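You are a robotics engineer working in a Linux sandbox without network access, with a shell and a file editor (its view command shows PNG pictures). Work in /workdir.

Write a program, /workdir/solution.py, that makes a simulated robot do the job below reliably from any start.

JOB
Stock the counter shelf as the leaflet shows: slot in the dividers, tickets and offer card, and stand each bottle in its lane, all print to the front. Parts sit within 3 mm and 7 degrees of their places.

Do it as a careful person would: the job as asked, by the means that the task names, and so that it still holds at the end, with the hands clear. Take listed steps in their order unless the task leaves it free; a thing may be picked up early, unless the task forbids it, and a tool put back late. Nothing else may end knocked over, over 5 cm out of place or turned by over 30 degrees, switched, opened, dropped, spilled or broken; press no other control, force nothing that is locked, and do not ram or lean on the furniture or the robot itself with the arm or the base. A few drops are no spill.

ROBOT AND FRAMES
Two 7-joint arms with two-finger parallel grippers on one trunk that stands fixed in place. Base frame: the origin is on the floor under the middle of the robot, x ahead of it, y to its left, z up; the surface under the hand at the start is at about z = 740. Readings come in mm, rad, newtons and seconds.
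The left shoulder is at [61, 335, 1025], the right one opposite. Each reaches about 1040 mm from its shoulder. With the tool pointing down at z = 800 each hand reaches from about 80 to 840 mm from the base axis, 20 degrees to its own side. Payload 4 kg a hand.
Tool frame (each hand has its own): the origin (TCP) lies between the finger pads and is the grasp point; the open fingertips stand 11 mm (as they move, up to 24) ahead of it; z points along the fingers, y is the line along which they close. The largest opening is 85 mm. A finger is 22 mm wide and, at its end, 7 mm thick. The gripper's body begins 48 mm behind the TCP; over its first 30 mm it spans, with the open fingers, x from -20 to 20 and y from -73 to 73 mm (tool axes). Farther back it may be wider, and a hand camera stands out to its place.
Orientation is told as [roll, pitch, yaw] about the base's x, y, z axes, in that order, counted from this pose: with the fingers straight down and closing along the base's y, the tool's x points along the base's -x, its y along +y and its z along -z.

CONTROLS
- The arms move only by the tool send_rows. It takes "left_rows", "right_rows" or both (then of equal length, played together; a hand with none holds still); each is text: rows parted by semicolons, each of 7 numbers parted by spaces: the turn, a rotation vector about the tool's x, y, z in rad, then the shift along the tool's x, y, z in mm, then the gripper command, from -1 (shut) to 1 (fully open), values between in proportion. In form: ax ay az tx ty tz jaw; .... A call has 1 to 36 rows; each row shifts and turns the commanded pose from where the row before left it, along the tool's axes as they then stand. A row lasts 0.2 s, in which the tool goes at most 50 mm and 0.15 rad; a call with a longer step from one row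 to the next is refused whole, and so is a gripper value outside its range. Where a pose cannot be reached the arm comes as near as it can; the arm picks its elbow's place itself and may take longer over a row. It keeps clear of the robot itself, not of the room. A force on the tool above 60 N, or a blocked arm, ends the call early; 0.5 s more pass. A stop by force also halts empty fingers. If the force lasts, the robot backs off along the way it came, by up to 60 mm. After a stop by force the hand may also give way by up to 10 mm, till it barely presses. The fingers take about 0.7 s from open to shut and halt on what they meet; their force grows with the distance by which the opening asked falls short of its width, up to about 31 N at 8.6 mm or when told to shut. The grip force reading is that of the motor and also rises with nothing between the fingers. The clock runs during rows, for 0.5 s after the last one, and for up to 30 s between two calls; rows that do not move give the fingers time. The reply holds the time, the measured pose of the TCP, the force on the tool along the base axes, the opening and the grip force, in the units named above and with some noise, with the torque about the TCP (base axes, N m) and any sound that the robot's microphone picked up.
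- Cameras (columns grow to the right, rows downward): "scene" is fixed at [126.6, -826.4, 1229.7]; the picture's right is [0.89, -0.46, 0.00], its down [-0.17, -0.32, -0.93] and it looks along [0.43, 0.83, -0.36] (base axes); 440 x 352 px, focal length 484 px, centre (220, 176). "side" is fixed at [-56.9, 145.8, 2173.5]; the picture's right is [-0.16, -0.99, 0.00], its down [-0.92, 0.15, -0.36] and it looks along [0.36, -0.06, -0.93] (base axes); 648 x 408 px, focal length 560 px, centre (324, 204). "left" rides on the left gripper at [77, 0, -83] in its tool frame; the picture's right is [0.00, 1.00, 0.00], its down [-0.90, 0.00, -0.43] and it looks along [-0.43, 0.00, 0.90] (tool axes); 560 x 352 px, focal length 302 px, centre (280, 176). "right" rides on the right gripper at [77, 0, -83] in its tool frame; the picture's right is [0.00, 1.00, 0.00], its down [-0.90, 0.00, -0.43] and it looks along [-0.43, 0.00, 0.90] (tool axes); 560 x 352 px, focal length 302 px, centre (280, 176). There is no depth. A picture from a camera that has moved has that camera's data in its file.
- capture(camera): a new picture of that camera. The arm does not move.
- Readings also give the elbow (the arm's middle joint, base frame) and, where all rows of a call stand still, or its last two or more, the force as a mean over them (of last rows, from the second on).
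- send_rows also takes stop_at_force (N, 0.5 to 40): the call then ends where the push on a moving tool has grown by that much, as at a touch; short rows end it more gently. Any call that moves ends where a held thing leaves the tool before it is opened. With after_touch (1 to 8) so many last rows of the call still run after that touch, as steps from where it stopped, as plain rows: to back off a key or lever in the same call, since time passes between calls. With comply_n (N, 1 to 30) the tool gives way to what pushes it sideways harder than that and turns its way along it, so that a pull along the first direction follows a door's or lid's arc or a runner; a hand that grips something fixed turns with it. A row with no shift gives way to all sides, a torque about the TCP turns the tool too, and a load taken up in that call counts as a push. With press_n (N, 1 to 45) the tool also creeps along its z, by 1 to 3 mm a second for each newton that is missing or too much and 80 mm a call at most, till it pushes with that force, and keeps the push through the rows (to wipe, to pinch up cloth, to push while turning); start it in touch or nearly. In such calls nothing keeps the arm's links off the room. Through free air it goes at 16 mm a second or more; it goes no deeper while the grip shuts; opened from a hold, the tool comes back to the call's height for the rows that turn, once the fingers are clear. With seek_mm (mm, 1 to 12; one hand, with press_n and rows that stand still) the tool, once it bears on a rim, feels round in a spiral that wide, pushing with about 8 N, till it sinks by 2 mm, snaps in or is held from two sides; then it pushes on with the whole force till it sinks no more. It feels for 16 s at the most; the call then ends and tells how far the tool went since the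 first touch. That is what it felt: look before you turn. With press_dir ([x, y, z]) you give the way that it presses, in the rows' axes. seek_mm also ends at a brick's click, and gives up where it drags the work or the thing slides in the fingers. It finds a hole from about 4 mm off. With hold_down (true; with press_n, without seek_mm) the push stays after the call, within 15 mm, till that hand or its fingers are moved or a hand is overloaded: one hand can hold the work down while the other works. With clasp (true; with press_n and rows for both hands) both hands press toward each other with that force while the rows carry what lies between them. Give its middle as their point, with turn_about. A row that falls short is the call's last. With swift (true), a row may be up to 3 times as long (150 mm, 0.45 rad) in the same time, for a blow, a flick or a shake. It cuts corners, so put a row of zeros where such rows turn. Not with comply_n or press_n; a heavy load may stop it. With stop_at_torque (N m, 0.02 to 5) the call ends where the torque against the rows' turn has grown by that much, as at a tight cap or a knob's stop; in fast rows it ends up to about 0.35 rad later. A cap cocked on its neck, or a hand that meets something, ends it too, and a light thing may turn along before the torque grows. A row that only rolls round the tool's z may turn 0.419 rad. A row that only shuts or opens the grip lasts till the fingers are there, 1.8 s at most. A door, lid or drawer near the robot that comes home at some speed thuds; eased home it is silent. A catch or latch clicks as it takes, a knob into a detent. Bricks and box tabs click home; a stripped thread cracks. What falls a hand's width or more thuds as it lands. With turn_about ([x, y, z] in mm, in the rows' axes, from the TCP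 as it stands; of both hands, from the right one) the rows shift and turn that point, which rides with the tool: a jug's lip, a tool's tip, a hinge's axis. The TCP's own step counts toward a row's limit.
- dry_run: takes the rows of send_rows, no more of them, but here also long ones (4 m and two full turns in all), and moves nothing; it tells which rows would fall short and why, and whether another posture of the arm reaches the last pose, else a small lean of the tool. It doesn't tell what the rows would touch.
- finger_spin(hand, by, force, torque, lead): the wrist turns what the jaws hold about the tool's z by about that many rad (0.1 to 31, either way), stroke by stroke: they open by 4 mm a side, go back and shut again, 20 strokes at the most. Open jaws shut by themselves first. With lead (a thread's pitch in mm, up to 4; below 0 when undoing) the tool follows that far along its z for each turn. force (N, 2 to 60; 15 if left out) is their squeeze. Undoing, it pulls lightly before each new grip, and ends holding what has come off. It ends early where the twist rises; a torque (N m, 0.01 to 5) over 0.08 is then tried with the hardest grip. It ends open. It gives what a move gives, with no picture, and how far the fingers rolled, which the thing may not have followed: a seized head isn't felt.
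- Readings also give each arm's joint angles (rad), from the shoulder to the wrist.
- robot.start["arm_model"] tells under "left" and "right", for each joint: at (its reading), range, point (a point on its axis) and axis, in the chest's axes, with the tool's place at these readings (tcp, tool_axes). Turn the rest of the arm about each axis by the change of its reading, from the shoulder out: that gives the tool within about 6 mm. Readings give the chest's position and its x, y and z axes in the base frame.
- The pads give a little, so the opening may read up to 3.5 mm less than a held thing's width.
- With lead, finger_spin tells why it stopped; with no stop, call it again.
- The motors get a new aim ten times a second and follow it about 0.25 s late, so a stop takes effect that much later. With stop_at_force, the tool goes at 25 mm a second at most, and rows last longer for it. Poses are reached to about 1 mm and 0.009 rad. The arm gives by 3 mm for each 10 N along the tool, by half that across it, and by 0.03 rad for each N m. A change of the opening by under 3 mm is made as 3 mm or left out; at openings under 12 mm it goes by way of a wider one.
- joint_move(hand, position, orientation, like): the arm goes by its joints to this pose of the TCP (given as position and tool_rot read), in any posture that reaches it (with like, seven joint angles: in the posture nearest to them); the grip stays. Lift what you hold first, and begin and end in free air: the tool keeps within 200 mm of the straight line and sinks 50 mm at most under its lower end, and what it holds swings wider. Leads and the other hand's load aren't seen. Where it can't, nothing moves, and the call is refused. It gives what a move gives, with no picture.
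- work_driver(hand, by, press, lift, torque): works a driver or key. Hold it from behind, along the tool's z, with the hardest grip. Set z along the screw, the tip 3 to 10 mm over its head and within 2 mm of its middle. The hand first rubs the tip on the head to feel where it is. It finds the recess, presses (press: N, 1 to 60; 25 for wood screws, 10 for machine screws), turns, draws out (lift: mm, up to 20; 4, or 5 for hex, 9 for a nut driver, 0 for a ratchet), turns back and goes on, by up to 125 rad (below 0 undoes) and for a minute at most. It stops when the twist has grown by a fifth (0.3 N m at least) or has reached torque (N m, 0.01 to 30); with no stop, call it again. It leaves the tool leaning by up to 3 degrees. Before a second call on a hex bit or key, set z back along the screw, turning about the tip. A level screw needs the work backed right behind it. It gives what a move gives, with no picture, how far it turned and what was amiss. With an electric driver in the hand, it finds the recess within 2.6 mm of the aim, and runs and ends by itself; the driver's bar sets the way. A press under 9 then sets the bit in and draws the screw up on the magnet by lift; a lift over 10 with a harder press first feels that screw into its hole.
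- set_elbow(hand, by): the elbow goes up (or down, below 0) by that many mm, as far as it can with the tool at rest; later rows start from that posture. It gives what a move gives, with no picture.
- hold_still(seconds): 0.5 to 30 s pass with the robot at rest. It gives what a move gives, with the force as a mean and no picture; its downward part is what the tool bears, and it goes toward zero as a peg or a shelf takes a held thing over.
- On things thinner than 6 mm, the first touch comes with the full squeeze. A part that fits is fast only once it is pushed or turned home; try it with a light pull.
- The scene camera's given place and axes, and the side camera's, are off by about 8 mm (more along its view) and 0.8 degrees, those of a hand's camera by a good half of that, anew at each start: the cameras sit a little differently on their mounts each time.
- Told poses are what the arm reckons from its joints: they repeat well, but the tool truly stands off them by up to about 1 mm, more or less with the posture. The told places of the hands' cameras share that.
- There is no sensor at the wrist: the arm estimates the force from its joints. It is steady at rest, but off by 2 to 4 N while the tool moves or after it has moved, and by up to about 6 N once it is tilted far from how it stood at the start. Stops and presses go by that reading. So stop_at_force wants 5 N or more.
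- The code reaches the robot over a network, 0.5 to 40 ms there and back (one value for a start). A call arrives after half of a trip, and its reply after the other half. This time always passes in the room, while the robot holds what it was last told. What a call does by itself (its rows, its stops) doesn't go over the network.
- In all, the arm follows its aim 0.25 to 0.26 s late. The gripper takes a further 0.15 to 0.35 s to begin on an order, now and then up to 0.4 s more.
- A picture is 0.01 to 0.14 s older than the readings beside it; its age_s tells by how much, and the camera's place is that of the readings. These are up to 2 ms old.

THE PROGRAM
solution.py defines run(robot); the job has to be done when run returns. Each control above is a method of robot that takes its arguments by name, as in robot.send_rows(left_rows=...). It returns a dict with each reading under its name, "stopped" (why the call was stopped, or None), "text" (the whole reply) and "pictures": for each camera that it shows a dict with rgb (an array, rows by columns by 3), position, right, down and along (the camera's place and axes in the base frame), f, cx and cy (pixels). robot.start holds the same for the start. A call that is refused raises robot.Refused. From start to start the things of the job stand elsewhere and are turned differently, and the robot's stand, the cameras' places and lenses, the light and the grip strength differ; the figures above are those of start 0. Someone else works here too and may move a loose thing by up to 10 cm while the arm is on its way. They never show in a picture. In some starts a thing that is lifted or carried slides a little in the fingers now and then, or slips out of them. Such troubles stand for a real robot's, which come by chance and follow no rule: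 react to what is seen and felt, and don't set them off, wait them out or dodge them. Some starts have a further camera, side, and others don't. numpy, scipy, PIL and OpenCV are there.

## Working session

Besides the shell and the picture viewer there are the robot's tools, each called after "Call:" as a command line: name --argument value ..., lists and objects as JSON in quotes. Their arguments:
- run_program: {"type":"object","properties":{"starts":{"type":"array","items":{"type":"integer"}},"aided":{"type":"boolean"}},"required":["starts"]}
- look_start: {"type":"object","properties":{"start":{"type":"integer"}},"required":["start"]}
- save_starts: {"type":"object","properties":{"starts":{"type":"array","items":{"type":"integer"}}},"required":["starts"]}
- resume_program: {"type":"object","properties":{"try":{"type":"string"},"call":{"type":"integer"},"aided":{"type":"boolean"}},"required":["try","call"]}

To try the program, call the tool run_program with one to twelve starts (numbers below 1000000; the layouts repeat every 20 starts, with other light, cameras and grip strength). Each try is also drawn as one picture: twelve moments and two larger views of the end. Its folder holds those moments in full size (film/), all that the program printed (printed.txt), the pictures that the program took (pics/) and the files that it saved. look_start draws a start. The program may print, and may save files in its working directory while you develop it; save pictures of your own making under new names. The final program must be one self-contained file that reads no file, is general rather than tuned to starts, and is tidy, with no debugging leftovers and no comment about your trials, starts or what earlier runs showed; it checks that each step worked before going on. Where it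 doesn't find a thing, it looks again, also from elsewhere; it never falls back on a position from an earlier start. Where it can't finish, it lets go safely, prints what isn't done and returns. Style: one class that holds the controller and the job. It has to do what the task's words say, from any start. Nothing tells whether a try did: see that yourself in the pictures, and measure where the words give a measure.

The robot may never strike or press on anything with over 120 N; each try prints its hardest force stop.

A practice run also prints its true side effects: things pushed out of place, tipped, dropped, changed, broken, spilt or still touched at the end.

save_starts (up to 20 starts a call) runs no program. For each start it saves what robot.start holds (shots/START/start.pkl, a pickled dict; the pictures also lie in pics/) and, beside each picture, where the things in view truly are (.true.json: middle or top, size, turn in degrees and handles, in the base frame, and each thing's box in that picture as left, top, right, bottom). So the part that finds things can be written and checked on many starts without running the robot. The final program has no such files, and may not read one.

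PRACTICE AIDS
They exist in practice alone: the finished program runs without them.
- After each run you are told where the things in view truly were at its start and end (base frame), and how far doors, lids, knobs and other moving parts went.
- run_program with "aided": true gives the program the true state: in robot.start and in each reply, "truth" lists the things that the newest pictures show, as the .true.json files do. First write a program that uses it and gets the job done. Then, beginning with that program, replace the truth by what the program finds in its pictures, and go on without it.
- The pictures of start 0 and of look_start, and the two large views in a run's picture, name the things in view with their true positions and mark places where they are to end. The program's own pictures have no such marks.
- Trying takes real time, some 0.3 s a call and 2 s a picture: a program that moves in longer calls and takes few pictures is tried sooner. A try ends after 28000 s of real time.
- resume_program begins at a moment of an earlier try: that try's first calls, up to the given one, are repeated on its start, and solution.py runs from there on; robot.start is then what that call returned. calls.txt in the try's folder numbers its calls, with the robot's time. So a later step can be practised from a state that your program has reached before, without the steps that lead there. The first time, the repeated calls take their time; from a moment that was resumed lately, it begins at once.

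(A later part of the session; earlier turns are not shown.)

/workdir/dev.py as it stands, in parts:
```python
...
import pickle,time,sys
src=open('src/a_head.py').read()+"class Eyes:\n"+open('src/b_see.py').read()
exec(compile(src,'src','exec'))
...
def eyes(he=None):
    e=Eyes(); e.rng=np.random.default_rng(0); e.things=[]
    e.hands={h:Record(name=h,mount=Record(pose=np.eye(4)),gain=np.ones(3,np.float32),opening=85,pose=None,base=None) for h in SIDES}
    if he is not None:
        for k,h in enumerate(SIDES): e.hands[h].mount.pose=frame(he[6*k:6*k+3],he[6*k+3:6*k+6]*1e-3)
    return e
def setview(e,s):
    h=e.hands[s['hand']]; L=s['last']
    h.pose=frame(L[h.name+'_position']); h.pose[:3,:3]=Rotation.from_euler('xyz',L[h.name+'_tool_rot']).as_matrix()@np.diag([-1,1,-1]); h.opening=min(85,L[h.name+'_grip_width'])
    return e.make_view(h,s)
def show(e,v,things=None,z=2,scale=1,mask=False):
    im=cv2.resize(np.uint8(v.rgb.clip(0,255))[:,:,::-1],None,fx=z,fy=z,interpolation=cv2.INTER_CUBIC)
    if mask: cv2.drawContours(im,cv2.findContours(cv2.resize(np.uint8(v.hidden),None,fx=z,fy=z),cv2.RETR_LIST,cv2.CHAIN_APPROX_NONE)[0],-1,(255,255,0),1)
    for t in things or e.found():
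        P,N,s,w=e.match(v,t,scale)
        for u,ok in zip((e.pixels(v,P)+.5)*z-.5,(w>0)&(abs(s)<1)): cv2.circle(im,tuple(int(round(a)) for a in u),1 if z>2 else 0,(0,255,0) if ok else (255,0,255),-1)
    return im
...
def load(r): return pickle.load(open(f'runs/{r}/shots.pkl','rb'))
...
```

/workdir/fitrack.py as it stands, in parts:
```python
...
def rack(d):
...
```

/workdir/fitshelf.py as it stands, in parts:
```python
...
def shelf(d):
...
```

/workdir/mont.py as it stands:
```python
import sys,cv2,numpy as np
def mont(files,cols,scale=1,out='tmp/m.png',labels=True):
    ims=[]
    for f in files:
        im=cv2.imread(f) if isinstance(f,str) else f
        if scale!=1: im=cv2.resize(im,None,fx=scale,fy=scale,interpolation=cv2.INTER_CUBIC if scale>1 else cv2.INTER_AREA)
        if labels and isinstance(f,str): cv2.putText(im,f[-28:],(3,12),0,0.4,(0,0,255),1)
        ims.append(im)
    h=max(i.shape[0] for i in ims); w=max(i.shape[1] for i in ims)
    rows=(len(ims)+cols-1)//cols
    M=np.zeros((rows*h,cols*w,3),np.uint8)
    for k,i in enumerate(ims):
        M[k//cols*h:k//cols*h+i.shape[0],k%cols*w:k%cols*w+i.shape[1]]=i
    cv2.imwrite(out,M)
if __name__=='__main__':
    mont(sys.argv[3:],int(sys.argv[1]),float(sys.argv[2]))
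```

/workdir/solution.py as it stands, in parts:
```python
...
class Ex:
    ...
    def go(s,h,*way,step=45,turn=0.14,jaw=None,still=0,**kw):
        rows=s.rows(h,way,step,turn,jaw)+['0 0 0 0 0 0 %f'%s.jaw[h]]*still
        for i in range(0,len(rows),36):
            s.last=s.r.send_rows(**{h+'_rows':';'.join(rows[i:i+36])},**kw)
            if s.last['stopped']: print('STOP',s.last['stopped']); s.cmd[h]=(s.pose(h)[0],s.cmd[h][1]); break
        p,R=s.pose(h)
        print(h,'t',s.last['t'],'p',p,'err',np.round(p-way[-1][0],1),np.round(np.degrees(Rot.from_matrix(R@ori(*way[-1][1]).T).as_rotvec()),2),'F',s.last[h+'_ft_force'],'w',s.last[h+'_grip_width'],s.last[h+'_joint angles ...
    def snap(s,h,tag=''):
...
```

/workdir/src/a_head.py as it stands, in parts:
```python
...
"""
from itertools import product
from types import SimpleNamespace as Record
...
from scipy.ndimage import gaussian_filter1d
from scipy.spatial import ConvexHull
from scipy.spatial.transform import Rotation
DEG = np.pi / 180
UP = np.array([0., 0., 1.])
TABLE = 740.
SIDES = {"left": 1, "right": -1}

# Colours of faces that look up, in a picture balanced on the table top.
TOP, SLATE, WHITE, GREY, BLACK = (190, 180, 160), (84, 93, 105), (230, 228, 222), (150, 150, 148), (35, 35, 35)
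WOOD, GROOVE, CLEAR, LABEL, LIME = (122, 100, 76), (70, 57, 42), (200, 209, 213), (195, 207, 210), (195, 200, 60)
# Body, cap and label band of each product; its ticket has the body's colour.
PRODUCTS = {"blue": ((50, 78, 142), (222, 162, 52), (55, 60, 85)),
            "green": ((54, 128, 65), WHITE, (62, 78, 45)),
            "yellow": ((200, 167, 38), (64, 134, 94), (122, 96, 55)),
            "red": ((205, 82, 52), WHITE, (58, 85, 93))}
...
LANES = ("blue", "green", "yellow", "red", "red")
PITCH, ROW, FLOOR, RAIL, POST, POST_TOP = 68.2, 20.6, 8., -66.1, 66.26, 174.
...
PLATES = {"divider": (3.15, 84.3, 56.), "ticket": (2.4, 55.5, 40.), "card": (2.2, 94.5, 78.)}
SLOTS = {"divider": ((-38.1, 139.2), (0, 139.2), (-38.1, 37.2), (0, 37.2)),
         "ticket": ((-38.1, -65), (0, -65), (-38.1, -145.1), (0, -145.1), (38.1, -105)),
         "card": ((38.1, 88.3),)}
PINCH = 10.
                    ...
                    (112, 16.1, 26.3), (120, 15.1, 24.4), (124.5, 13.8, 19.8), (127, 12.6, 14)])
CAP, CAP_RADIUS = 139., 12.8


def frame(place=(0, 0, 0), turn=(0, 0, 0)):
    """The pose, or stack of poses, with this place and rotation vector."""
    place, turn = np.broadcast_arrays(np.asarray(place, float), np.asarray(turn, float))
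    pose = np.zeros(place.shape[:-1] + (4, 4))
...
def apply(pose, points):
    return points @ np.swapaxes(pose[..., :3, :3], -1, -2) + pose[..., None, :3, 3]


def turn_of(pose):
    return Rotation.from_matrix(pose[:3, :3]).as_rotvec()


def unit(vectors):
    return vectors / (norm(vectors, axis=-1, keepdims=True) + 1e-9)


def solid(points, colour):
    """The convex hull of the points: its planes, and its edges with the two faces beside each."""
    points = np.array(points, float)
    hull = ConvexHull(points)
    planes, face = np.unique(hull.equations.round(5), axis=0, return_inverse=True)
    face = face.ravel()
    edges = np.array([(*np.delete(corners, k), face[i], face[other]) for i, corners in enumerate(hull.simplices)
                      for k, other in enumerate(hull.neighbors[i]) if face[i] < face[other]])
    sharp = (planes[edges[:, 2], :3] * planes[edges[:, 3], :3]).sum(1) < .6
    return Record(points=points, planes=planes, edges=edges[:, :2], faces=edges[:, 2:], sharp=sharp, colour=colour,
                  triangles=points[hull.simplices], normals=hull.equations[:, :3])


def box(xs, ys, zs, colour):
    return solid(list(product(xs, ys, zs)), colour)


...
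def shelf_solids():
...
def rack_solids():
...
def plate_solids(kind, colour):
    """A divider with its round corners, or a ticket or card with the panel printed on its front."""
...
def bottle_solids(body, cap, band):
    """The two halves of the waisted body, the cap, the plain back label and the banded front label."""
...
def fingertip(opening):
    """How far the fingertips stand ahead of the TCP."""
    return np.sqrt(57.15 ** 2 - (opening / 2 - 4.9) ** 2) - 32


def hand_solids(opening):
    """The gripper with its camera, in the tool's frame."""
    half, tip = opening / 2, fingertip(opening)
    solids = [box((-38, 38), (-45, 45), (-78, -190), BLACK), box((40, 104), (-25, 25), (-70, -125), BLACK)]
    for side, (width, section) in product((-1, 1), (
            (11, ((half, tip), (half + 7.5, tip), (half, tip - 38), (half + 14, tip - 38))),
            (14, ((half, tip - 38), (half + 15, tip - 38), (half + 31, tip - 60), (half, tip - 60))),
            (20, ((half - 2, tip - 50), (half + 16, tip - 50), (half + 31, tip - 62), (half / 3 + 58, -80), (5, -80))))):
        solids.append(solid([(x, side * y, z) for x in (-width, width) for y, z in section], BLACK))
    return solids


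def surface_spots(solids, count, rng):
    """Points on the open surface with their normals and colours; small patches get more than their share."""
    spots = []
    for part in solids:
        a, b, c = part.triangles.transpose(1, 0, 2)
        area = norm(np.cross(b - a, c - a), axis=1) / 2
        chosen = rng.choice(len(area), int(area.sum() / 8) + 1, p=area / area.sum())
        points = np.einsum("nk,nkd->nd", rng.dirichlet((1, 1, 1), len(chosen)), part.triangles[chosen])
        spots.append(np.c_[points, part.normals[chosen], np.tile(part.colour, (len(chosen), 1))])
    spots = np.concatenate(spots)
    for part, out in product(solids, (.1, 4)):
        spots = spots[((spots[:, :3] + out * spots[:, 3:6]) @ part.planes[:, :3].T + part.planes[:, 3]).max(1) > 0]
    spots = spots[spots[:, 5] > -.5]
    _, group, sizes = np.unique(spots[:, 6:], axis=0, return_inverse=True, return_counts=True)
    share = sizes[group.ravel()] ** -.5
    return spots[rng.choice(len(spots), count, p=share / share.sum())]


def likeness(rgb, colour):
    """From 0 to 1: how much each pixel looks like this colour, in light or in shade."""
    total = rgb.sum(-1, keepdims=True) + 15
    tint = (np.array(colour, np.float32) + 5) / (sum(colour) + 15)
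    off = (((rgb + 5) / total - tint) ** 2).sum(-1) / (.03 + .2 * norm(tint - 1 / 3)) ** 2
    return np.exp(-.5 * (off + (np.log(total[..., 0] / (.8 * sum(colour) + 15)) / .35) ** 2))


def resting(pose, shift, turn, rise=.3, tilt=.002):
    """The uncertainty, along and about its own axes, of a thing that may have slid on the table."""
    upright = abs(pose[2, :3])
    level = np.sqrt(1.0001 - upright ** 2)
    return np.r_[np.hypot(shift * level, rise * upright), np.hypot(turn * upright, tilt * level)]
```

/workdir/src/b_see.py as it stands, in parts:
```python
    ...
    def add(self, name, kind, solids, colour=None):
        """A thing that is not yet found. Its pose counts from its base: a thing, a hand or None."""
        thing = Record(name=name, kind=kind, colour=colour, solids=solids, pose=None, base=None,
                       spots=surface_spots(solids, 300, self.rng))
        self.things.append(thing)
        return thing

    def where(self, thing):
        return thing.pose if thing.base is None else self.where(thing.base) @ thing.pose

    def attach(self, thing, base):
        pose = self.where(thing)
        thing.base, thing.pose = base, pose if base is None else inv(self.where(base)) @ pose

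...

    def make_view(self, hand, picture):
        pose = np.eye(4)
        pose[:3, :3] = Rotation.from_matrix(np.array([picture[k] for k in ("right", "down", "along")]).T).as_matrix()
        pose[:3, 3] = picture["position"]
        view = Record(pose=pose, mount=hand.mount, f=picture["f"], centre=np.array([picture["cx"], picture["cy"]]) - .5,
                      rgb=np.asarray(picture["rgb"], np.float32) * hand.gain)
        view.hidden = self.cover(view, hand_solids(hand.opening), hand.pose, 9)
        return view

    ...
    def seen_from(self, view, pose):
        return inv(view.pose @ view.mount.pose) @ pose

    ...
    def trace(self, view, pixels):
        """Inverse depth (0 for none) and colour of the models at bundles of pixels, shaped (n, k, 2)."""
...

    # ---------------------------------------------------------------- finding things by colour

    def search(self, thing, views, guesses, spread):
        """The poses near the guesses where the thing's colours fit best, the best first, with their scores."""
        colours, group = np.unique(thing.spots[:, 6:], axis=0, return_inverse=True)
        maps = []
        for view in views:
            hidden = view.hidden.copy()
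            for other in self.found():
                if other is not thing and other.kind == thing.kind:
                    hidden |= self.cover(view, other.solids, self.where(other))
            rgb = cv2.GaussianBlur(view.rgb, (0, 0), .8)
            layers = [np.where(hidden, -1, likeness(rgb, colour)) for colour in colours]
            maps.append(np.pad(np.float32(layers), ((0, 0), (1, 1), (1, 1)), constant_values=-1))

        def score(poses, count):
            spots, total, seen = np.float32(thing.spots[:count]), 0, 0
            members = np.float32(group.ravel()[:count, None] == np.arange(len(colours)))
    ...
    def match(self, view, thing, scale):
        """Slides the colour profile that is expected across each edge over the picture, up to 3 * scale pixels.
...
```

View /workdir/tmp/m.png

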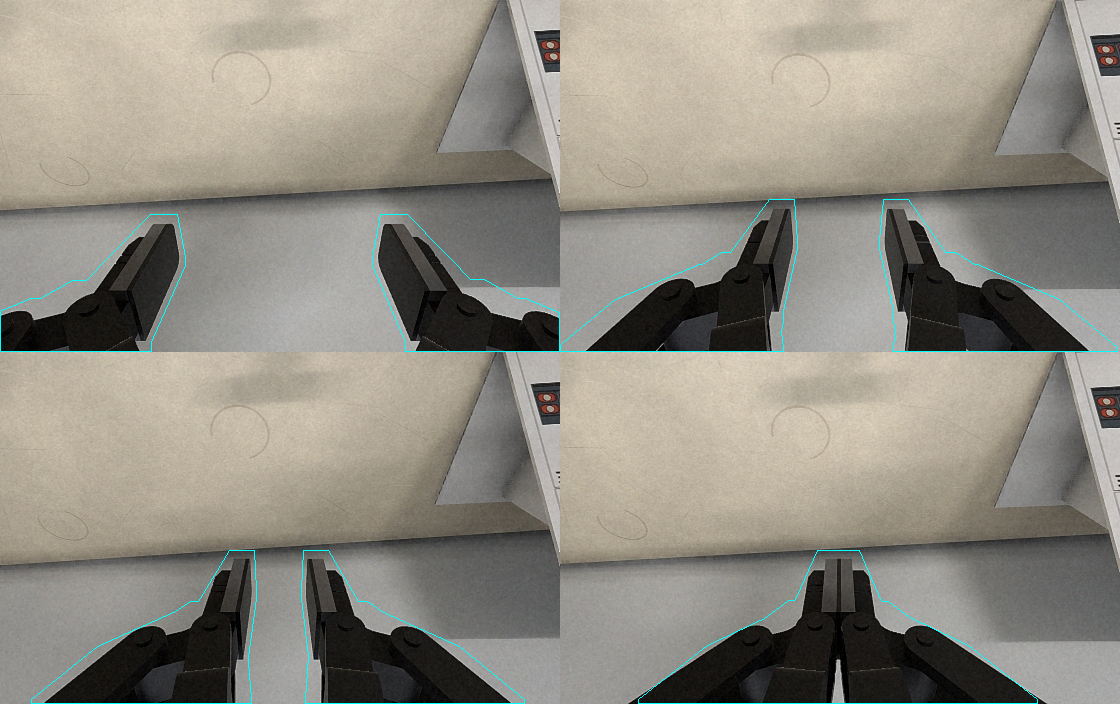

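```bash
cd /workdir
python - <<'E'
s=open('src/a_head.py').read()
s=s.replace('''SIDES = {"left": 1, "right": -1}
''','''SIDES = {"left": 1, "right": -1}
DOWN = np.diag([-1., 1., -1., 1.])
UPPER_ARM, FOREARM, WRIST = 420.8, 314.4, 309.5
CAMERA, SIGHT = np.array([77., 0., -83.]), np.array([-.429, 0., .903])
''').replace('''CAP, CAP_RADIUS = 139., 12.8
''','''CAP, CAP_RADIUS = 139., 12.8
# For each kind of part: the opening to grip it with, how far its underside lies below its origin,
# how far over its place it is lined up, and how deep it then goes between walls.
KINDS = {"divider": Record(gap=15, drop=46, hover=54, depth=42), "ticket": Record(gap=15, drop=30, hover=48, depth=11),
         "card": Record(gap=15, drop=68, hover=36, depth=14), "bottle": Record(gap=40, drop=CAP, hover=68, depth=56)}
''').replace("box((-38, 38), (-45, 45), (-78, -190), BLACK)","box((-38, 38), (-45, 45), (-78, -WRIST), BLACK)")
s=s.replace('''def solid(points''','''def raised(pose, by):
    return frame(by * UP) @ pose


def apart(one, two):
    """The distance and the angle between two poses."""
    return norm(one[:3, 3] - two[:3, 3]), norm(turn_of(inv(one) @ two))


def between(start, end, step, long_way=False):
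    """Poses along a straight line, slow at both ends, that turn about the vertical and tilt on the way."""
    quaternion = Rotation.from_matrix(end[:3, :3] @ start[:3, :3].T).as_quat(canonical=True)
    spin = 2 * np.arctan2(*quaternion[2:])
    tilt = turn_of(frame(turn=-spin * UP) @ end @ inv(start))
    if long_way and abs(spin) > 1e-3:
        spin -= 2 * np.pi * np.sign(spin)
    shift = end[:3, 3] - start[:3, 3]
    count = int(np.ceil(1.5 * max(norm(shift), 320 * np.hypot(spin, norm(tilt))) / step + 1e-6))
    progress = np.arange(1, count + 1)[:, None] / count
    progress = progress ** 2 * (3 - 2 * progress)
    poses = frame(turn=progress * spin * UP) @ frame(turn=progress * tilt) @ start
    poses[:, :3, 3] = start[:3, 3] + progress * shift
    return poses


def solid(points''')
s=s.replace('''def surface_spots(''','''def skin(solids, spacing):
    """Points all over the solids' surfaces, for collision checks."""
    points = []
    for a, b, c in np.concatenate([part.triangles for part in solids]):
        count = int(max(norm(b - a), norm(c - a), norm(c - b)) / spacing) + 1
        i, k = np.triu_indices(count + 1)
        points.append(a + (np.outer(i, b - a) + np.outer(count - k, c - a)) / count)
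    points = np.concatenate([part.points for part in solids] + points)
    return points[np.unique((points * 1.4 / spacing).round(), axis=0, return_index=True)[1]]


def grips(kind):
    """Tool poses in a part's frame with the pads on its cap or top edge, and a cost for each."""
    turns = np.arange(0, 360, 15) if kind == "bottle" else (90, 270)
    turn, lean = np.array(list(product(turns, (0, 12, -12, 24, -24, 35, -35, 45, -45, 55, -55, 65, -65)))).T * DEG
    level = 8 * np.cos(lean) + 11 * abs(np.sin(lean)) - 9.5
    poses = (frame(np.outer(level, UP), np.outer(turn, UP)) @ frame(turn=np.outer(lean, (0, 1, 0))) @ DOWN
             @ frame((8 - fingertip(KINDS[kind].gap - 14)) * UP))
    return poses, lean ** 2 + (.25 * np.sin(turn) ** 2 if kind == "bottle" else 0)


def surface_spots(''')
open('src/a_head.py','w').write(s)
s=open('src/b_see.py').read()
s=s.replace("spots=surface_spots(solids, 300, self.rng))","spots=surface_spots(solids, 300, self.rng), placed=False)")
s=s.replace('''    def make_view(self, hand, picture):
''','''    def look(self, hand):
        return self.make_view(hand, self.robot.capture(camera=hand.name)["pictures"][hand.name])

    def make_view(self, hand, picture):
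''')
s=s.replace('''    # ---------------------------------------------------------------- finding things by colour
''','''    def colours_at(self, view, thing, points):
        """The picture's colours at those of the thing's surface points that can be seen."""
        points = apply(self.seen_from(view, self.where(thing)), np.array(points, float))
        pixels = self.pixels(view, points)
        keep = (abs(pixels - view.centre) < view.centre - 1).all(1)
        keep &= self.trace(view, pixels[:, None])[0][:, 0] * (points[:, 2] - 1.5) < 1
        cells = tuple(pixels[keep].round().astype(int).T[::-1])
        return view.rgb[cells][~view.hidden[cells]]

    # ---------------------------------------------------------------- finding things by colour
''')
s=s.replace("if other is not thing and other.kind == thing.kind:","if other is not thing and other.kind in (thing.kind, \"bottle\"):")
open('src/b_see.py','w').write(s)
E
cat > src/b_init.py <<'E'
class Stocker:
    """Sees, plans and moves. A RuntimeError is a setback, after which the step is tried anew."""

    def __init__(self, robot):
        self.robot, self.rng, self.table = robot, np.random.default_rng(0), TABLE
        self.hands = [Record(name=name, side=side, base=None, load=None, jaw=1., gain=np.float32(1), mount=Record(pose=np.eye(4)),
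                             shoulder=np.array(robot.start["chest position"]) + (60, 335 * side, 0))
                      for name, side in SIDES.items()]
        self.read(robot.start)
        self.active, self.things, self.spare, self.skins = None, [], [], {}
        self.shelf = self.add("shelf", "shelf", shelf_solids())
        self.rack = self.add("rack", "rack", rack_solids())

E
cat > src/c_move.py <<'E'
    # ---------------------------------------------------------------- moving

    def read(self, reply):
        for hand in self.hands:
            turn = Rotation.from_euler("xyz", reply[hand.name + "_tool_rot"]).as_rotvec()
            hand.pose = frame(reply[hand.name + "_position"], turn) @ DOWN
            hand.opening = float(np.clip(reply[hand.name + "_grip_width"], 0, 85))

    @staticmethod
    def rows(hand, poses):
        steps = inv(np.concatenate([[hand.pose], poses[:-1]])) @ poses
        return [" ".join(f"{value:.5f}" for value in (*turn_of(step), *step[:3, 3], hand.jaw)) for step in steps]

    def play(self, hand, poses, **guard):
        """Moves the tool through the poses, one a row. Returns why it was stopped, if it was."""
        rows = self.rows(hand, np.array(poses))
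        for k in range(0, len(rows), 36):
            reply = self.robot.send_rows(**{hand.name + "_rows": ";".join(rows[k:k + 36])}, **guard)
            self.read(reply)
            if reply["stopped"]:
                return reply["stopped"]
        return None

    def move(self, hand, poses):
        stopped = self.play(hand, [*poses, poses[-1]])
        if stopped:
            raise RuntimeError(f"the {hand.name} hand was stopped: {stopped}")
        distance, angle = apart(hand.pose, poses[-1])
        if distance > 6 or angle > .06:
            raise RuntimeError(f"the {hand.name} hand fell short by {distance:.0f} mm")

    def shift(self, hand, goal, step=20):
        self.move(hand, between(hand.pose, goal, step))

    def line_up(self, hand, goal):
        """A short straight move, corrected by the measured pose."""
        for _ in range(3):
            distance, angle = apart(hand.pose, goal)
            if distance < .4 and angle < .004:
                return
            self.shift(hand, goal)

    def set_jaws(self, hand, opening):
        if hand.jaw != opening / 42.5 - 1:
            hand.jaw = opening / 42.5 - 1
            self.play(hand, [hand.pose])

    def reachable(self, hand, poses):
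        """Asks the robot whether the arm can follow the poses."""
        chosen = np.unique(np.linspace(0, len(poses) - 1, 30).round().astype(int))
        try:
            reply = self.robot.dry_run(**{hand.name + "_rows": ";".join(self.rows(hand, poses[chosen]))})
        except self.robot.Refused:
            return False
        return "would fall short" not in reply["text"]

    # ---------------------------------------------------------------- planning

    @staticmethod
    def strain(hand, poses):
        """How near the arm, elbow up, is to a limit at each pose (1 is at it), and the angle of its last joint."""
        tool = poses[:, :3, 2]
        wrist = poses[:, :3, 3] - WRIST * tool - hand.shoulder
        reach, line = norm(wrist, axis=1), unit(wrist)
        hinge = unit(np.cross(UP, line))
        out = unit(np.cross(line, hinge) + .25 * hand.side * hinge)
        along = (reach ** 2 + UPPER_ARM ** 2 - FOREARM ** 2) / (2 * reach)
        fore = unit(wrist - along[:, None] * line - np.sqrt(np.maximum(UPPER_ARM ** 2 - along ** 2, 0))[:, None] * out)
        x, y, z = np.einsum("ni,nik->kn", fore, poses[:, :3, :3])
        bend, twist = np.arccos(np.clip(z, -1, 1)), np.arctan2(y, x)
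        roll = np.arccos(np.clip((unit(np.cross(fore, tool)) * np.cross(out, line)).sum(1), -1, 1))
        return np.max([(reach - 560) / 172, (340 - reach) / 80, (abs(twist) - 1.6) / 1.4, (bend - 1.5) / .52, (.7 - bend) / .5,
                       (roll - 1.6) / 1.1, (180 - wrist[:, 0]) / 120, 0 * reach], axis=0), twist

    def relief(self, margin, floor, without=None):
        """A height map, in cells of 2 mm, of what stands on the table, grown by the margin."""
        heights = np.full((1000, 600), self.table + floor, np.float32)
        loose = [thing for thing in self.found() if thing is not without and all(thing is not hand.load for hand in self.hands)]
        solids = [apply(self.where(thing), part.points) for thing in loose for part in thing.solids]
        for points in sorted(solids, key=lambda points: points[:, 2].max()):
            cells = (points[:, :2] / 2 + (0, 500)).round().astype(np.int32)
            cv2.fillConvexPoly(heights, cv2.convexHull(cells), max(points[:, 2].max(), self.table + floor))
        return cv2.dilate(heights, cv2.getStructuringElement(cv2.MORPH_ELLIPSE, (margin | 1, margin | 1))) + margin / 2

    @staticmethod
    def clear(heights, poses, points):
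        points = apply(poses, points)
        column, row = np.moveaxis(np.clip(points[..., :2] / 2 + (.5, 500.5), 0, (599, 999)).astype(int), -1, 0)
        return (points[..., 2] > heights[row, column]).all()

    def body(self, opening, load=None, held=None):
        """Points on the hand, and on the load that it holds at the pose held, in the tool's frame."""
        key = round(opening)
        if key not in self.skins:
            solids = hand_solids(key)
            self.skins[key] = np.concatenate([skin(solids[:2], 22), skin(solids[2:], 9)])
        if load is None:
            return self.skins[key]
        if load.kind not in self.skins:
            self.skins[load.kind] = skin(load.solids, 10)
        return np.concatenate([self.skins[key], apply(held, self.skins[load.kind])])

    def routes(self, hand, start, goal, points, without=None):
        """Yields free ways from start to goal, short and low ones first; on some the tool turns at a stop between."""
        floor = 40 if self.shelf.pose is not None else 190
        tight, wide = self.relief(2, floor, without), self.relief(18, floor - 5, without)
        ends = np.array([start[:3, 3], goal[:3, 3]])
        top = ends[:, 2].max()
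        stops = self.rng.uniform((260, -520, top), (600, 520, top + 190), (240, 3))
        stops[::2, 2] = top
        stops[1::6, :2], stops[3::6, :2] = ends[:, :2]
        ways = [[start, goal]]
        for height in top + np.array([0, 40, 90, 150]):
            ways.append([start, *(raised(pose, height - pose[2, 3]) for pose in (start, goal)), goal])
        for stop in stops:
            first, last = (raised(pose, (stop[2] - pose[2, 3]) * (self.rng.random() < .6)) for pose in (start, goal))
            ways.append([start, first, *(frame(stop - pose[:3, 3]) @ pose for pose in (start, goal)), last, goal])
        ways.sort(key=lambda way: 30 * len(way) + norm(np.diff([pose[:3, 3] for pose in way], axis=0) * (1, 1, 2), axis=1).sum())
        limit = max(1, self.strain(hand, start[None])[0][0] + .05)
        for way, long_way in product(ways, (False, True)):
            legs = [(one, two) for one, two in zip(way, way[1:]) if not np.allclose(one, two, atol=.001)] or [(start, goal)]
            poses = np.concatenate([between(*leg, 24, long_way) for leg in legs])
            strain, twist = self.strain(hand, np.concatenate([[start], poses]))
            if strain.max() > limit or abs(np.diff(twist)).max() > 1:
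                continue
            near = norm(poses[:, None, :2, 3] - ends[:, :2], axis=2).min(1) < 60
            away = norm(poses[:, :3, 3] - ends[0], axis=1) > 8
            if self.clear(wide, poses[~near], points) and self.clear(tight, poses[near & away], points):
                yield np.concatenate([between(*leg, 44, long_way) for leg in legs])

    def travel(self, hand, goal):
        """Takes the hand, with what it holds, to the goal. The other hand makes room first."""
        if self.active not in (None, hand.name):
            self.park(*(other for other in self.hands if other is not hand))
        self.active = hand.name
        distance, angle = apart(hand.pose, goal)
        if distance < 10 and angle < .2:
            return self.shift(hand, goal)
        points = self.body(hand.opening, hand.load, hand.load and hand.load.pose)
        for poses in islice(self.routes(hand, hand.pose, goal, points), 6):
            if self.reachable(hand, poses):
                return self.move(hand, poses)
        raise RuntimeError(f"the {hand.name} hand finds no free way")

    def park(self, hand):
        self.active = None
        self.travel(hand, frame((330, 520 * hand.side, self.table + 320), 100 * DEG * hand.side * UP) @ DOWN)
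        self.active = None

    def view_from(self, hand, point, distance, heading=None, lean=0.):
        """Takes a picture of the point from this far, with the tool turned about the vertical much as asked."""
        leans = [(0, 0, 0)] + [(size * np.cos(a), size * np.sin(a), 0) for size in (.3, .6) for a in np.arange(8) * np.pi / 4]
        turns = frame(turn=np.outer(np.arange(24) * 15 * DEG, UP)) @ DOWN
        poses = (frame(turn=leans)[:, None] @ turns).reshape(-1, 4, 4)
        poses[:, :3, 3] = point - poses[:, :3, :3] @ (CAMERA + distance * SIGHT)
        wanted = hand.pose[:3, 1] if heading is None else np.array([-np.sin(heading), np.cos(heading), 0])
        strain = self.strain(hand, poses)[0]
        costs = (2 * strain ** 3 + (.3 if heading is None else 1.5) * (1 - poses[:, :3, 1] @ wanted)
                 + 1.5 * abs(np.arccos(np.clip(-poses[:, 2, 2], -1, 1)) - lean) + 3 * np.maximum(poses[:, 2, :3] @ SIGHT + .8, 0))
        heights = self.relief(18, 60 if self.shelf.pose is not None else 200)
        points = self.body(hand.opening, hand.load, hand.load and hand.load.pose)
        usable = (poses[k] for k in np.argsort(costs) if strain[k] < .85 and self.clear(heights, poses[k], points))
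        goal = next(usable, None)
        if goal is None:
            raise RuntimeError(f"the {hand.name} hand has no place to look from")
        self.travel(hand, goal)
        return self.look(hand)

    def choices(self, part, source, goal):
        """Yields hands and grips, the easiest first, that can take the part at source and hold it at goal."""
        kind, (poses, costs) = KINDS[part.kind], grips(part.kind)
        options = []
        for hand in self.hands:
            ends = [end @ poses for end in (source, goal)]
            strain = np.max([self.strain(hand, raised(end, by))[0] for end in ends for by in (0, kind.hover)], axis=0)
            fits = strain < .9
            for end in ends:
                fits &= (abs(end[:, 2, 1]) < .13) & ((end[:, 2, 3] > self.table + 80) | (end[:, 2, 2] < -.8))
            change = .1 * (self.active not in (None, hand.name))
            options += [(costs[k] + strain[k] ** 3 + change, hand, poses[k]) for k in np.flatnonzero(fits)]
        points = self.body(kind.gap)
        low, high = self.relief(2, 0, part), self.relief(8, 40, part)
        for _, hand, grip in sorted(options, key=lambda option: option[0]):
            column = np.array([raised(end @ grip, by) for end in (source, goal) for by in (0, 20, 45)])
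            if self.clear(low, column, points) and self.clear(high, column, points[points[:, 2] < -40]):
                yield hand, grip

    def plan(self, part, goal):
        """A hand and a grip with which the part can be carried to the goal, or None."""
        source, kind = self.where(part), KINDS[part.kind]
        for hand, grip in islice(self.choices(part, source, goal), 8):
            start, end = self.lifted(part, source) @ grip, raised(goal @ grip, kind.hover)
            if apart(start, end)[0] < 30 or any(True for _ in self.routes(hand, start, end, self.body(kind.gap - 14, part, inv(grip)), part)):
                return hand, grip
        return None

    def lifted(self, part, pose):
        """The part's pose once it is lifted clear of rims, slots and dividers."""
        return raised(pose, 50 if abs(pose[2, 2]) < .5 else max(KINDS[part.kind].hover, 50))

E
cat > src/d_job.py <<'E'
    # ---------------------------------------------------------------- knowing where things are

    def family(self, thing):
        return [thing] + [other for other in self.found() if other.base is thing]

    def measure(self, thing, views, spread, scales=(3, 2, 1, 1)):
        """Fits the thing, with what it carries, to the views. A poor fit leaves its pose as it was."""
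        before = thing.pose
        met, tried = (counts.sum() for counts in self.fit(views, self.family(thing), [(thing, spread)], scales))
        if met < max(.45 * tried, 8 if thing.kind in PLATES else 40):
            thing.pose = before
            return False
        return True

    def detect(self, thing, views, guesses, spread):
        """Looks for the thing near the guesses, which are poses in the base frame."""
        before, thing.pose = thing.pose, None
        carried = [(other, other.pose) for other in self.found() if other.base is thing]
        for other, _ in carried:
            other.pose = None
        poses, scores = self.search(thing, views, guesses, spread)
        for other, pose in carried:
            other.pose = pose
        for pose in poses[scores > .15][:3]:
            thing.pose = pose if thing.base is None else inv(self.where(thing.base)) @ pose
            if self.measure(thing, views, spread + (1, 1, 1, 0, 0, 0), (4, 3, 2, 1, 1)):
                return True
        thing.pose = before
        return False

    def scatter(self, posture, centre=(520, 0), size=(330, 650), turn=np.pi, count=80000):
        """Guesses for a thing that rests on the table in this posture."""
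        places = np.c_[centre + self.rng.uniform(-1, 1, (count, 2)) * size, np.full(count, self.table)]
        return frame(places, np.outer(self.rng.uniform(-turn, turn, count), UP)) @ posture

    def detect_bottle(self, bottle, views, **region):
        """Looks for a bottle that stands or lies on the table, the tray or the basket."""
        bottle.base = None
        for posture in (frame((CAP + 4) * UP), frame(20.5 * UP, (0, np.pi / 2, 0))):
            if self.detect(bottle, views, self.scatter(posture, **region), resting(posture, 8, .15, 1.5)):
                self.read_label(bottle, views)
                return True
        return False

    def read_label(self, bottle, views):
        """Turns the bottle's model round if the label with the dark bands is on its other side."""
        votes = 0
        for view, side in product(views, (-1, 1)):
            band, middle = (self.colours_at(view, bottle, [(side * (depth - y * y / 150), y, z - CAP)
                                                           for y in range(-12, 13, 3) for z in heights])
                            for depth, heights in ((16.8, (84, 88, 92)), (16.3, (52, 58, 64, 70))))
            if min(len(band), len(middle)) > 8:
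                eye = inv(self.seen_from(view, self.where(bottle)))[:3, 3] + (0, 0, CAP - 80)
                ratio = np.percentile(band.sum(1), 35) / np.percentile(middle.sum(1), 65)
                votes += side * np.clip(ratio - .65, -.2, .2) * max(side * eye[0], 0) / (eye @ eye)
        if votes < 0:
            bottle.pose = bottle.pose @ frame(turn=np.pi * UP)
        return votes < 0

    def find_again(self, thing, hand):
        """Looks from farther off, and from other sides, for a thing that is not where it was."""
        last = self.where(thing)
        posture = frame(turn=turn_of(last))
        for attempt in range(4):
            view = self.view_from(hand, last[:3, 3], 400, None if attempt == 0 else attempt * hand.side)
            region = dict(centre=last[:2, 3], size=130 + 70 * attempt)
            if thing.kind == "bottle":
                found = self.detect_bottle(thing, [view], **region)
            else:
                found = self.detect(thing, [view], self.scatter(posture, turn=.7, **region), resting(posture, 8, .1))
            if found:
                return
        raise RuntimeError(f"the {thing.name} is nowhere to be seen")

    def follow(self, thing, hand, view):
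        """Measures a resting thing anew. Returns whether it was in the view; if not, it is found from elsewhere."""
        if self.measure(thing, [view], resting(self.where(thing), 3, .1 if thing.kind == "bottle" else .02, .7, .003)):
            return True
        self.find_again(thing, hand)
        return False

    def follow_part(self, part, hand, view):
        if part.base is not None and not self.follow(part.base, hand, view):
            return False
        if part.kind == "bottle":
            return self.follow(part, hand, view) and not self.read_label(part, [view])
        if not self.measure(part, [view], np.array([.5, 1.5, 2, .02, .01, .005]), (2, 1, 1)):
            raise RuntimeError(f"the {part.name} is not in its slot")
        return True

    def follow_load(self, hand, view):
        """Measures how the part sits in the fingers."""
        part = hand.load
        spread = np.array([1.5, 1.5, 3, .03, .03, .1] if part.kind == "bottle" else [.4, 1, 2.5, .03, .003, .003])
        if not self.measure(part, [view], spread):
            steps = self.rng.normal(size=(20000, 6)) * spread * 4
            if not self.detect(part, [view], self.where(part) @ frame(steps[:, :3], steps[:, 3:]), spread):
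                raise RuntimeError(f"the {part.name} is not in the hand")

    def survey(self):
        """Finds the shelf and the rack, calibrates the hand cameras on them, and finds the parts."""
        views = []
        for hand in self.hands:
            hand.gain, own = np.float32(1), []
            for x, y, distance, heading, lean in ((480, 320, 440, 45, 0), (500, 300, 420, 150, 0), (470, 60, 400, 170, 0),
                                                  (470, 20, 400, 95, .3), (470, 0, 400, 15, 0)):
                own.append(self.view_from(hand, (x, y * hand.side, self.table), distance, heading * DEG * hand.side, lean))
            self.balance(hand, own)
            views += own
        middle = views[2:5] + views[7:]
        for thing in (self.shelf, self.rack):
            poses, _ = self.search(thing, middle[1::2], self.scatter(np.eye(4), size=(330, 300)), resting(np.eye(4), 8, .12))
            thing.pose = poses[0]
        self.stock_rack()
        things = [self.shelf] + self.family(self.rack)
        free = [(hand.mount, np.array([4, 4, 6, .009, .009, .009])) for hand in self.hands]
        free += [(thing, resting(thing.pose, 8, .1, 1., .001)) for thing in (self.shelf, self.rack)]
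        free += [(view, np.array([.4, .4, .4, .0008, .0008, .0008])) for view in views]
        met, tried = self.fit(views, things, free, (4, 3, 2, 1, 1))
        if (met < .4 * tried - 30).any():
            raise RuntimeError("the pictures of the shelf and the rack do not agree")
        self.table = self.shelf.pose[2, 3]
        self.read_rack(views)
        for number, colour in enumerate(LANES * 2):
            bottle = self.add(f"{colour} bottle {number}", "bottle", bottle_solids(*PRODUCTS[colour]), colour)
            self.detect_bottle(bottle, views[:2] + views[5:7])

    def balance(self, hand, views):
        """Sets the camera's colour gains so that the table top, the commonest light colour on it, looks as in TOP."""
        points = np.array(list(product(range(350, 720, 8), range(-500, 500, 8), [self.table])))
        colours = []
        for view in views:
            pixels = self.pixels(view, apply(self.seen_from(view, np.eye(4)), points))
            colours.append(view.rgb[tuple(pixels[(abs(pixels - view.centre) < view.centre - 1).all(1)].astype(int).T[::-1])])
        colours = np.concatenate(colours)
        top = np.median(colours[colours.sum(1) > np.median(colours.sum(1))], axis=0)
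        for _ in range(4):
            top = np.median(colours[likeness(colours, top / .8) > .6], axis=0)
        hand.gain = np.float32(TOP / top)
        for view in views:
            view.rgb *= hand.gain

    def stock_rack(self):
        for kind, slots in SLOTS.items():
            for number, slot in enumerate(slots):
                part = self.add(f"{kind} {number}", kind, plate_solids(kind, LIME if kind == "card" else CLEAR))
                part.base, part.pose = self.rack, frame((*slot, FLOOR + KINDS[kind].drop))

    def read_rack(self, views):
        """Tells the tickets apart by the colour of their borders."""
        tickets = [thing for thing in self.things if thing.kind == "ticket"]
        rim = [(x, y, z) for y in range(-24, 25, 3) for x, z in ((0, PINCH), (-1.2, PINCH - 1.5), (1.2, PINCH - 3), (1.2, PINCH - 8))]
        colours = [np.concatenate([self.colours_at(view, ticket, rim) for view in views]) for ticket in tickets]
        scores = [[likeness(seen, np.array(PRODUCTS[name][0]) * .85).mean() for name in LANES] for seen in colours]
        for k, lane in zip(*linear_sum_assignment(np.log(np.array(scores) + .01), maximize=True)):
            ticket = tickets[k]
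            ticket.colour, ticket.name = LANES[lane], f"{LANES[lane]} {ticket.name}"
            ticket.solids = plate_solids("ticket", PRODUCTS[ticket.colour][0])
            ticket.spots = surface_spots(ticket.solids, 300, self.rng)

    # ---------------------------------------------------------------- handling parts

    def pick(self, hand, part, grip):
        """Lines up over the part until it is seen to stay put, grips it and lifts it."""
        self.set_jaws(hand, KINDS[part.kind].gap)
        for _ in range(4):
            target = self.where(part) @ grip
            self.travel(hand, raised(target, 45))
            if not self.follow_part(part, hand, self.look(hand)):
                raise RuntimeError(f"the {part.name} is not as it was")
            if apart(target, self.where(part) @ grip)[0] < 2.5:
                break
        source = self.where(part)
        self.line_up(hand, raised(source @ grip, 28))
        if self.play(hand, between(hand.pose, source @ grip, 8), stop_at_force=9):
            self.shift(hand, raised(hand.pose, 40))
            raise RuntimeError(f"the fingers met something at the {part.name}")
        self.line_up(hand, source @ grip)
        self.set_jaws(hand, 0)
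        if not KINDS[part.kind].gap - 20 < hand.opening < KINDS[part.kind].gap - 10:
            self.let_go(hand, KINDS[part.kind].gap)
            raise RuntimeError(f"the fingers missed the {part.name}")
        hand.load, part.base, part.pose, part.placed = part, hand, inv(grip), False
        if part.kind == "bottle" and source[2, 2] > .9 and source[2, 3] < self.table + CAP + 6:
            self.spare.append(source[:3, 3])
        self.shift(hand, self.lifted(part, source) @ grip)

    def let_go(self, hand, opening, base=None):
        if hand.load is not None:
            self.attach(hand.load, base)
            hand.load = None
        self.set_jaws(hand, opening)
        self.shift(hand, raised(hand.pose, 45))

    def put(self, hand, base, place):
        """Carries the held part over its place, measures both, lowers it till it bears, and lets go."""
        part, kind = hand.load, KINDS[hand.load.kind]

        def target():
            return (place if base is None else self.where(base) @ place) @ inv(part.pose)

        for _ in range(6):
            before = target()
            self.travel(hand, raised(before, kind.hover))
            view = self.look(hand)
            self.follow_load(hand, view)
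            if base is not None and not self.follow(base, hand, view):
                continue
            if apart(before, target())[0] > 3 or apart(before, target())[1] > .05:
                continue
            self.line_up(hand, raised(target(), kind.depth + 6))
            self.play(hand, [raised(target(), by) for by in (*range(kind.depth + 2, 4, -4), *np.arange(4, -7, -1.5))], stop_at_force=6)
            short = hand.pose[2, 3] - target()[2, 3]
            if short < min(kind.depth - 4, 9):
                self.let_go(hand, kind.gap, base)
                part.pose = place
                return
            self.shift(hand, raised(target(), kind.hover))
        raise RuntimeError(f"the {part.name} does not go into its place")

    def transfer(self, part, base, place):
        """Moves the part to a place; a bottle that one grip can't take there is stood somewhere between."""
        goal = self.where(base) @ place
        choice = self.plan(part, goal)
        if choice is None and part.kind == "bottle":
            source = self.where(part)
            own = source[:3, 3] if source[2, 2] > .5 else source[:3, 3] - 60 * source[:3, 2] + (CAP - 16.5) * UP
            for spot, turn in product([own] + self.spare, np.arange(12) * 150 * DEG):
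                stand = frame(spot, turn * UP)
                if self.clear(self.relief(8, -10, part), stand, self.body(40, part, np.eye(4))[len(self.body(40)):]) \
                        and any(True for _ in self.choices(part, stand, goal)):
                    choice = self.plan(part, stand)
                    if choice:
                        base, place = None, stand
                        break
        if choice is None:
            raise RuntimeError(f"no grip takes the {part.name} to its place")
        hand, grip = choice
        self.pick(hand, part, grip)
        self.put(hand, base, place)
        return hand

    def inspect(self, part, place, hand):
        """Looks at a part on the shelf and notes whether it sits well within its tolerance."""
        for attempt in range(3):
            steep = hand.pose[2, 2] < -.85 and norm(hand.pose[:3, 3] - self.where(part)[:3, 3]) < 90
            view = self.look(hand) if steep and not attempt else self.view_from(hand, self.where(part)[:3, 3], 210)
            if self.follow_part(part, hand, view):
                break
        middle = frame((PINCH - KINDS[part.kind].drop) / 2 * UP)
        distance, angle = apart(part.pose @ middle, place @ middle)
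        part.placed = part.base is self.shelf and distance < 2 and angle < 4 * DEG

    def stock(self, kind, colour, place):
        """Brings a part of this kind and colour to the place on the shelf, and checks it there."""
        parts = [thing for thing in self.found() if thing.kind == kind and thing.colour == colour and not thing.placed]
        part = min(parts, key=lambda thing: norm(self.where(thing)[:2, 3] - (200, 0)))
        for _ in range(6):
            try:
                hand = self.transfer(part, self.shelf, place)
                if part.base is self.shelf:
                    self.inspect(part, place, hand)
                if part.placed:
                    return
            except RuntimeError as setback:
                print("Setback:", setback)
                if any(hand.load for hand in self.hands):
                    raise
        raise RuntimeError(f"the {part.name} is not in its place")

    def work(self):
        self.active = "right"
        self.survey()
        lanes = [((2 - lane) * PITCH, colour) for lane, colour in enumerate(LANES)]
        for y, _ in lanes[1:]:
            self.stock("divider", None, frame((0, y + PITCH / 2, FLOOR + KINDS["divider"].drop), np.pi / 2 * UP))
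        for y, colour in lanes:
            self.stock("ticket", colour, frame((RAIL, y, FLOOR + KINDS["ticket"].drop)))
        for x, (y, colour) in product((ROW, -ROW), lanes):
            self.stock("bottle", colour, frame((x, y, FLOOR + CAP)))
        self.stock("card", None, frame((POST, 0, 160 + KINDS["card"].drop)))
        for hand in self.hands:
            self.park(hand)


def run(robot):
    Stocker(robot).work()
E
cat > src/z_dev.py <<'E'


# ======== development only
import pickle, time, traceback, os
np.set_printoptions(precision=1,suppress=True,linewidth=200)
LOG=open('log.txt','w',buffering=1); T0=time.time(); ST=Record(t=0,truth=[],n=0,calls=0,reply=None,depth=0,last=None)
def log(*a): LOG.write('%4.0f c%d '%(ST.t,ST.calls)+' '.join(str(x) for x in a)+'\n')
def desc(p): return '%s y%.1f t%.1f'%(np.round(p[:3,3],1),np.degrees(np.arctan2(-p[0,1],p[1,1])),np.degrees(np.arccos(np.clip(p[2,2],-1,1))))
MID={'shelf':87,'bottle':75-CAP,'divider':-18,'ticket':-10,'card':-29}
def terr(s,t):
    if t.kind not in MID or t.pose is None: return ''
    p=s.where(t); c=apply(p,np.array([[0,0,MID[t.kind]]]))[0]
    T=[x for x in ST.truth if t.kind in x['name'].split()[-1]]
    if not T: return ''
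    x=min(T,key=lambda x:norm(c-x['centre']))
    if norm(c-x['centre'])>40: return 'T?'
    return 'Terr %s %.0f tt%s'%(c-x['centre'],(np.degrees(np.arctan2(-p[0,1],p[1,1]))-x['yaw']-90+180)%360-180,x['tilt'])
def overlay(e,v,things,z=2):
    im=cv2.resize(np.uint8(v.rgb.clip(0,255))[:,:,::-1],None,fx=z,fy=z,interpolation=cv2.INTER_CUBIC)
    for t in things:
        P,N,s,w=e.match(v,t,1)
        for u,ok in zip((e.pixels(v,P)+.5)*z-.5,(w>0)&(abs(s)<1)): cv2.circle(im,tuple(int(round(a)) for a in u),1,(0,255,0) if ok else (255,0,255),-1)
    return im
class Wrap:
    def __init__(s,r): s.r=r; s.start=r.start; s.Refused=r.Refused
    def __getattr__(s,name):
        def f(**k):
            r=getattr(s.r,name)(**k); ST.calls+=1
            if r.get('truth'): ST.truth=r['truth']
            if 't' in r: ST.t=r['t']; ST.reply=r
            if name=='dry_run':
                if 'short' in r['text'] or ST.calls<3: log('DRY',r['text'][:260].replace('\n',' | '))
            elif r.get('stopped'): log('  stopped:',r['stopped'][:90])
            snd=[x for x in r['text'].split('\n') if 'sound' in x or 'heard' in x]
            if snd: log('  SOUND',snd)
            return r
        return f
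class Dev(Stocker):
    def look(s,hand):
        v=super().look(hand); ST.n+=1; v.n=ST.n; ST.last=v
        q=ST.reply[hand.name+'_joint angles']; st,tw=s.strain(hand,hand.pose[None])
        log(' look#%d'%v.n,hand.name,desc(hand.pose@DOWN),'w',hand.opening,'q567',np.round(q[4:],1),'model %.1f s%.2f'%(tw[0],st[0]))
        os.makedirs('v',exist_ok=True)
        pickle.dump(dict(rgb=np.uint8((v.rgb/hand.gain).round().clip(0,255)),gain=hand.gain,pose=v.pose,mount=hand.mount.pose,f=v.f,centre=v.centre,hand=hand.name,tool=hand.pose,opening=hand.opening,truth=ST.truth,table=s.table,
            things=[(t.name,t.kind,t.colour,t.pose,t.base and t.base.name) for t in s.things]),open('v/%03d.pkl'%v.n,'wb'))
        return v
    def fit(s,views,things,free,scales=(3,2,1,1)):
        b=free[0][0].pose; r=super().fit(views,things,free,scales); t=free[0][0]; d=inv(b)@t.pose
        if len(free)>1: log('  calib',r,[(h.mount.pose[:3,3],turn_of(h.mount.pose)*1e3) for h in s.hands],desc(s.shelf.pose),terr(s,s.shelf),desc(s.rack.pose))
        else: log('  fit',t.name,'%d/%d'%(r[0].sum(),r[1].sum()),'d',d[:3,3],np.degrees(turn_of(d)),desc(s.where(t)) if len(views)>1 or t.base is None and norm(d[:3,3])>3 else '',terr(s,t))
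        return r
    def search(s,t,*a):
        r=super().search(t,*a); log('  search',t.name,np.round(r[1][:3]*100),desc(r[0][0])); return r
    def pick(s,hand,part,grip):
        log('PICK',part.name,hand.name,desc(s.where(part)),'grip',desc(grip@DOWN)); super().pick(hand,part,grip); log('  held w',hand.opening,terr(s,part))
    def let_go(s,hand,opening,base=None):
        p=hand.load
        if p: log('  release',desc(inv(s.where(base))@s.where(p) if base else s.where(p)),'F',ST.reply[hand.name+'_ft_force'],terr(s,p))
        super().let_go(hand,opening,base)
    def inspect(s,part,place,hand):
        super().inspect(part,place,hand); d=inv(place)@part.pose; log('INSPECT',part.name,part.placed,d[:3,3],np.degrees(turn_of(d)),'real %.0f'%(time.time()-T0))
    def read_label(s,b,v):
        r=super().read_label(b,v)
        if r: log('  label flipped',b.name,terr(s,b))
        return r
_print=print
def print(*a): log('PRINT',*a); _print(*a)
def run(robot):
    try: Dev(Wrap(robot)).work()
    except Exception: log(traceback.format_exc()); _print(traceback.format_exc()[-500:])
    log('END real %.0f'%(time.time()-T0))
E
cat > build.py <<'E'
import sys
parts=['a_head','b_init','b_see','c_move','d_job']+([] if 'final' in sys.argv else ['z_dev'])
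open('solution.py','w').write(''.join(open(f'src/{p}.py').read() for p in parts))
compile(open('solution.py').read(),'solution.py','exec')
E
sed -i 's/^from itertools import product/from itertools import islice, product/; s/^from scipy.spatial import ConvexHull/from scipy.optimize import linear_sum_assignment\nfrom scipy.spatial import ConvexHull/' src/a_head.py
python build.py && python -c "
import solution as s,pickle,time,numpy as np
class R:
    start=pickle.load(open('shots/11/start.pkl','rb')); Refused=KeyError
e=s.Stocker(R()); h=e.hands[0]
t=time.time(); print(e.body(40).shape, time.time()-t); print(e.strain(h,h.pose[None]),R.start['left_joint angles'])
g=s.frame((330,520,1060),(0,0,1.7))@s.DOWN
t=time.time(); r=next(e.routes(h,h.pose,g,e.body(85))); print(len(r),time.time()-t); print(e.rows(h,r)[len(r)//2])
"; rm -f log.txt
```

```text
(1124, 3) 0.006524801254272461
(array([0.6]), array([-2.4])) [0.18, 0.374, -0.529, 1.292, 0.185, 1.525, 2.456]
19 0.0332942008972168
0.00000 0.00000 -0.13409 -16.48627 29.77275 2.76849 1.00000
```

Call:
run_program --starts '[11]' --aided true

```text
start 11: the program ran to its end; ended at 239 s after 157 calls; force stops 0; side effects: divider on the floor; picture: runs/008_start11/film.png
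truly, at the start (base frame, mm): counter shelf middle [503.0, 23.0, 827.0], turned -87.0 degrees; shelf divider middle [306.0, 137.0, 776.0], turned -87.0 degrees; shelf divider middle [344.0, 138.0, 776.0], turned -87.0 degrees; shelf divider middle [311.0, 35.0, 776.0], turned -87.0 degrees; shelf divider middle [349.0, 37.0, 776.0], turned -87.0 degrees; shelf ticket middle [358.0, -145.0, 768.0], turned -87.0 degrees; shelf ticket middle [316.0, -67.0, 768.0], turned -87.0 degrees; shelf ticket middle [394.0, -104.0, 768.0], turned -87.0 degrees; shelf ticket middle [320.0, -147.0, 768.0], turned -87.0 degrees; shelf ticket middle [354.0, -65.0, 768.0], turned -87.0 degrees; special offer card middle [385.0, 89.0, 787.0], turned -87.0 degrees; small toilet gel bottle middle [414.0, -263.0, 819.0], turned -65.0 degrees; small toilet gel bottle middle [507.0, -351.0, 819.0], turned 115.0 degrees; small floor cleaner bottle middle [413.0, -369.0, 819.0], turned 11.0 degrees; small floor cleaner bottle middle [584.0, -249.0, 819.0], turned -120.0 degrees; small dish liquid bottle middle [499.0, -256.0, 819.0], turned 45.0 degrees
truly, at the end (base frame, mm): counter shelf middle [503.0, 23.0, 827.0], turned -87.0 degrees; shelf divider middle [314.0, 487.0, 2.0], turned 86.0 degrees; shelf divider middle [330.0, 136.0, 761.0], turned -77.0 degrees; shelf divider middle [497.0, 125.0, 776.0], turned 3.0 degrees; shelf divider middle [501.0, 57.0, 776.0], turned 3.0 degrees; shelf ticket middle [377.0, -143.0, 768.0], turned -88.0 degrees; shelf ticket middle [348.0, -54.0, 757.0], turned -88.0 degrees; shelf ticket middle [413.0, -102.0, 768.0], turned -88.0 degrees; shelf ticket middle [355.0, -146.0, 761.0], turned -89.0 degrees; shelf ticket middle [374.0,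 -64.0, 768.0], turned -88.0 degrees; special offer card middle [404.0, 91.0, 787.0], turned -88.0 degrees; small toilet gel bottle middle [414.0, -263.0, 819.0], turned -65.0 degrees; small toilet gel bottle middle [507.0, -351.0, 819.0], turned 115.0 degrees; small floor cleaner bottle middle [413.0, -369.0, 819.0], turned 11.0 degrees; small floor cleaner bottle middle [584.0, -249.0, 819.0], turned -120.0 degrees; small dish liquid bottle middle [499.0, -256.0, 819.0], turned 45.0 degrees
Setback: the divider 0 is not as it was
Setback: the rack is nowhere to be seen
Setback: the divider 0 is not as it was
Setback: the rack is nowhere to be seen
Setback: the rack is nowhere to be seen
Setback: the rack is nowhere to be seen
lution.py", line 1031, in run
    try: Dev(Wrap(robot)).work()
         ~~~~~~~~~~~~~~~~~~~~~^^
  File "solution.py", line 951, in work
    self.stock("divider", None, frame((0, y + PITCH / 2, FLOOR + KINDS["divider"].drop), np.pi / 2 * UP))
    ~~~~~~~~~~^^^^^^^^^^^^^^^^^^^^^^^^^^^^^^^^^^^^^^^^^^^^^^^^^^^^^^^^^^^^^^^^^^^^^^^^^^^^^^^^^^^^^^^^^^^
  File "solution.py", line 944, in stock
    raise RuntimeError(f"the {part.name} is not in its place")
RuntimeError: the divider 0 is not in its place
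```

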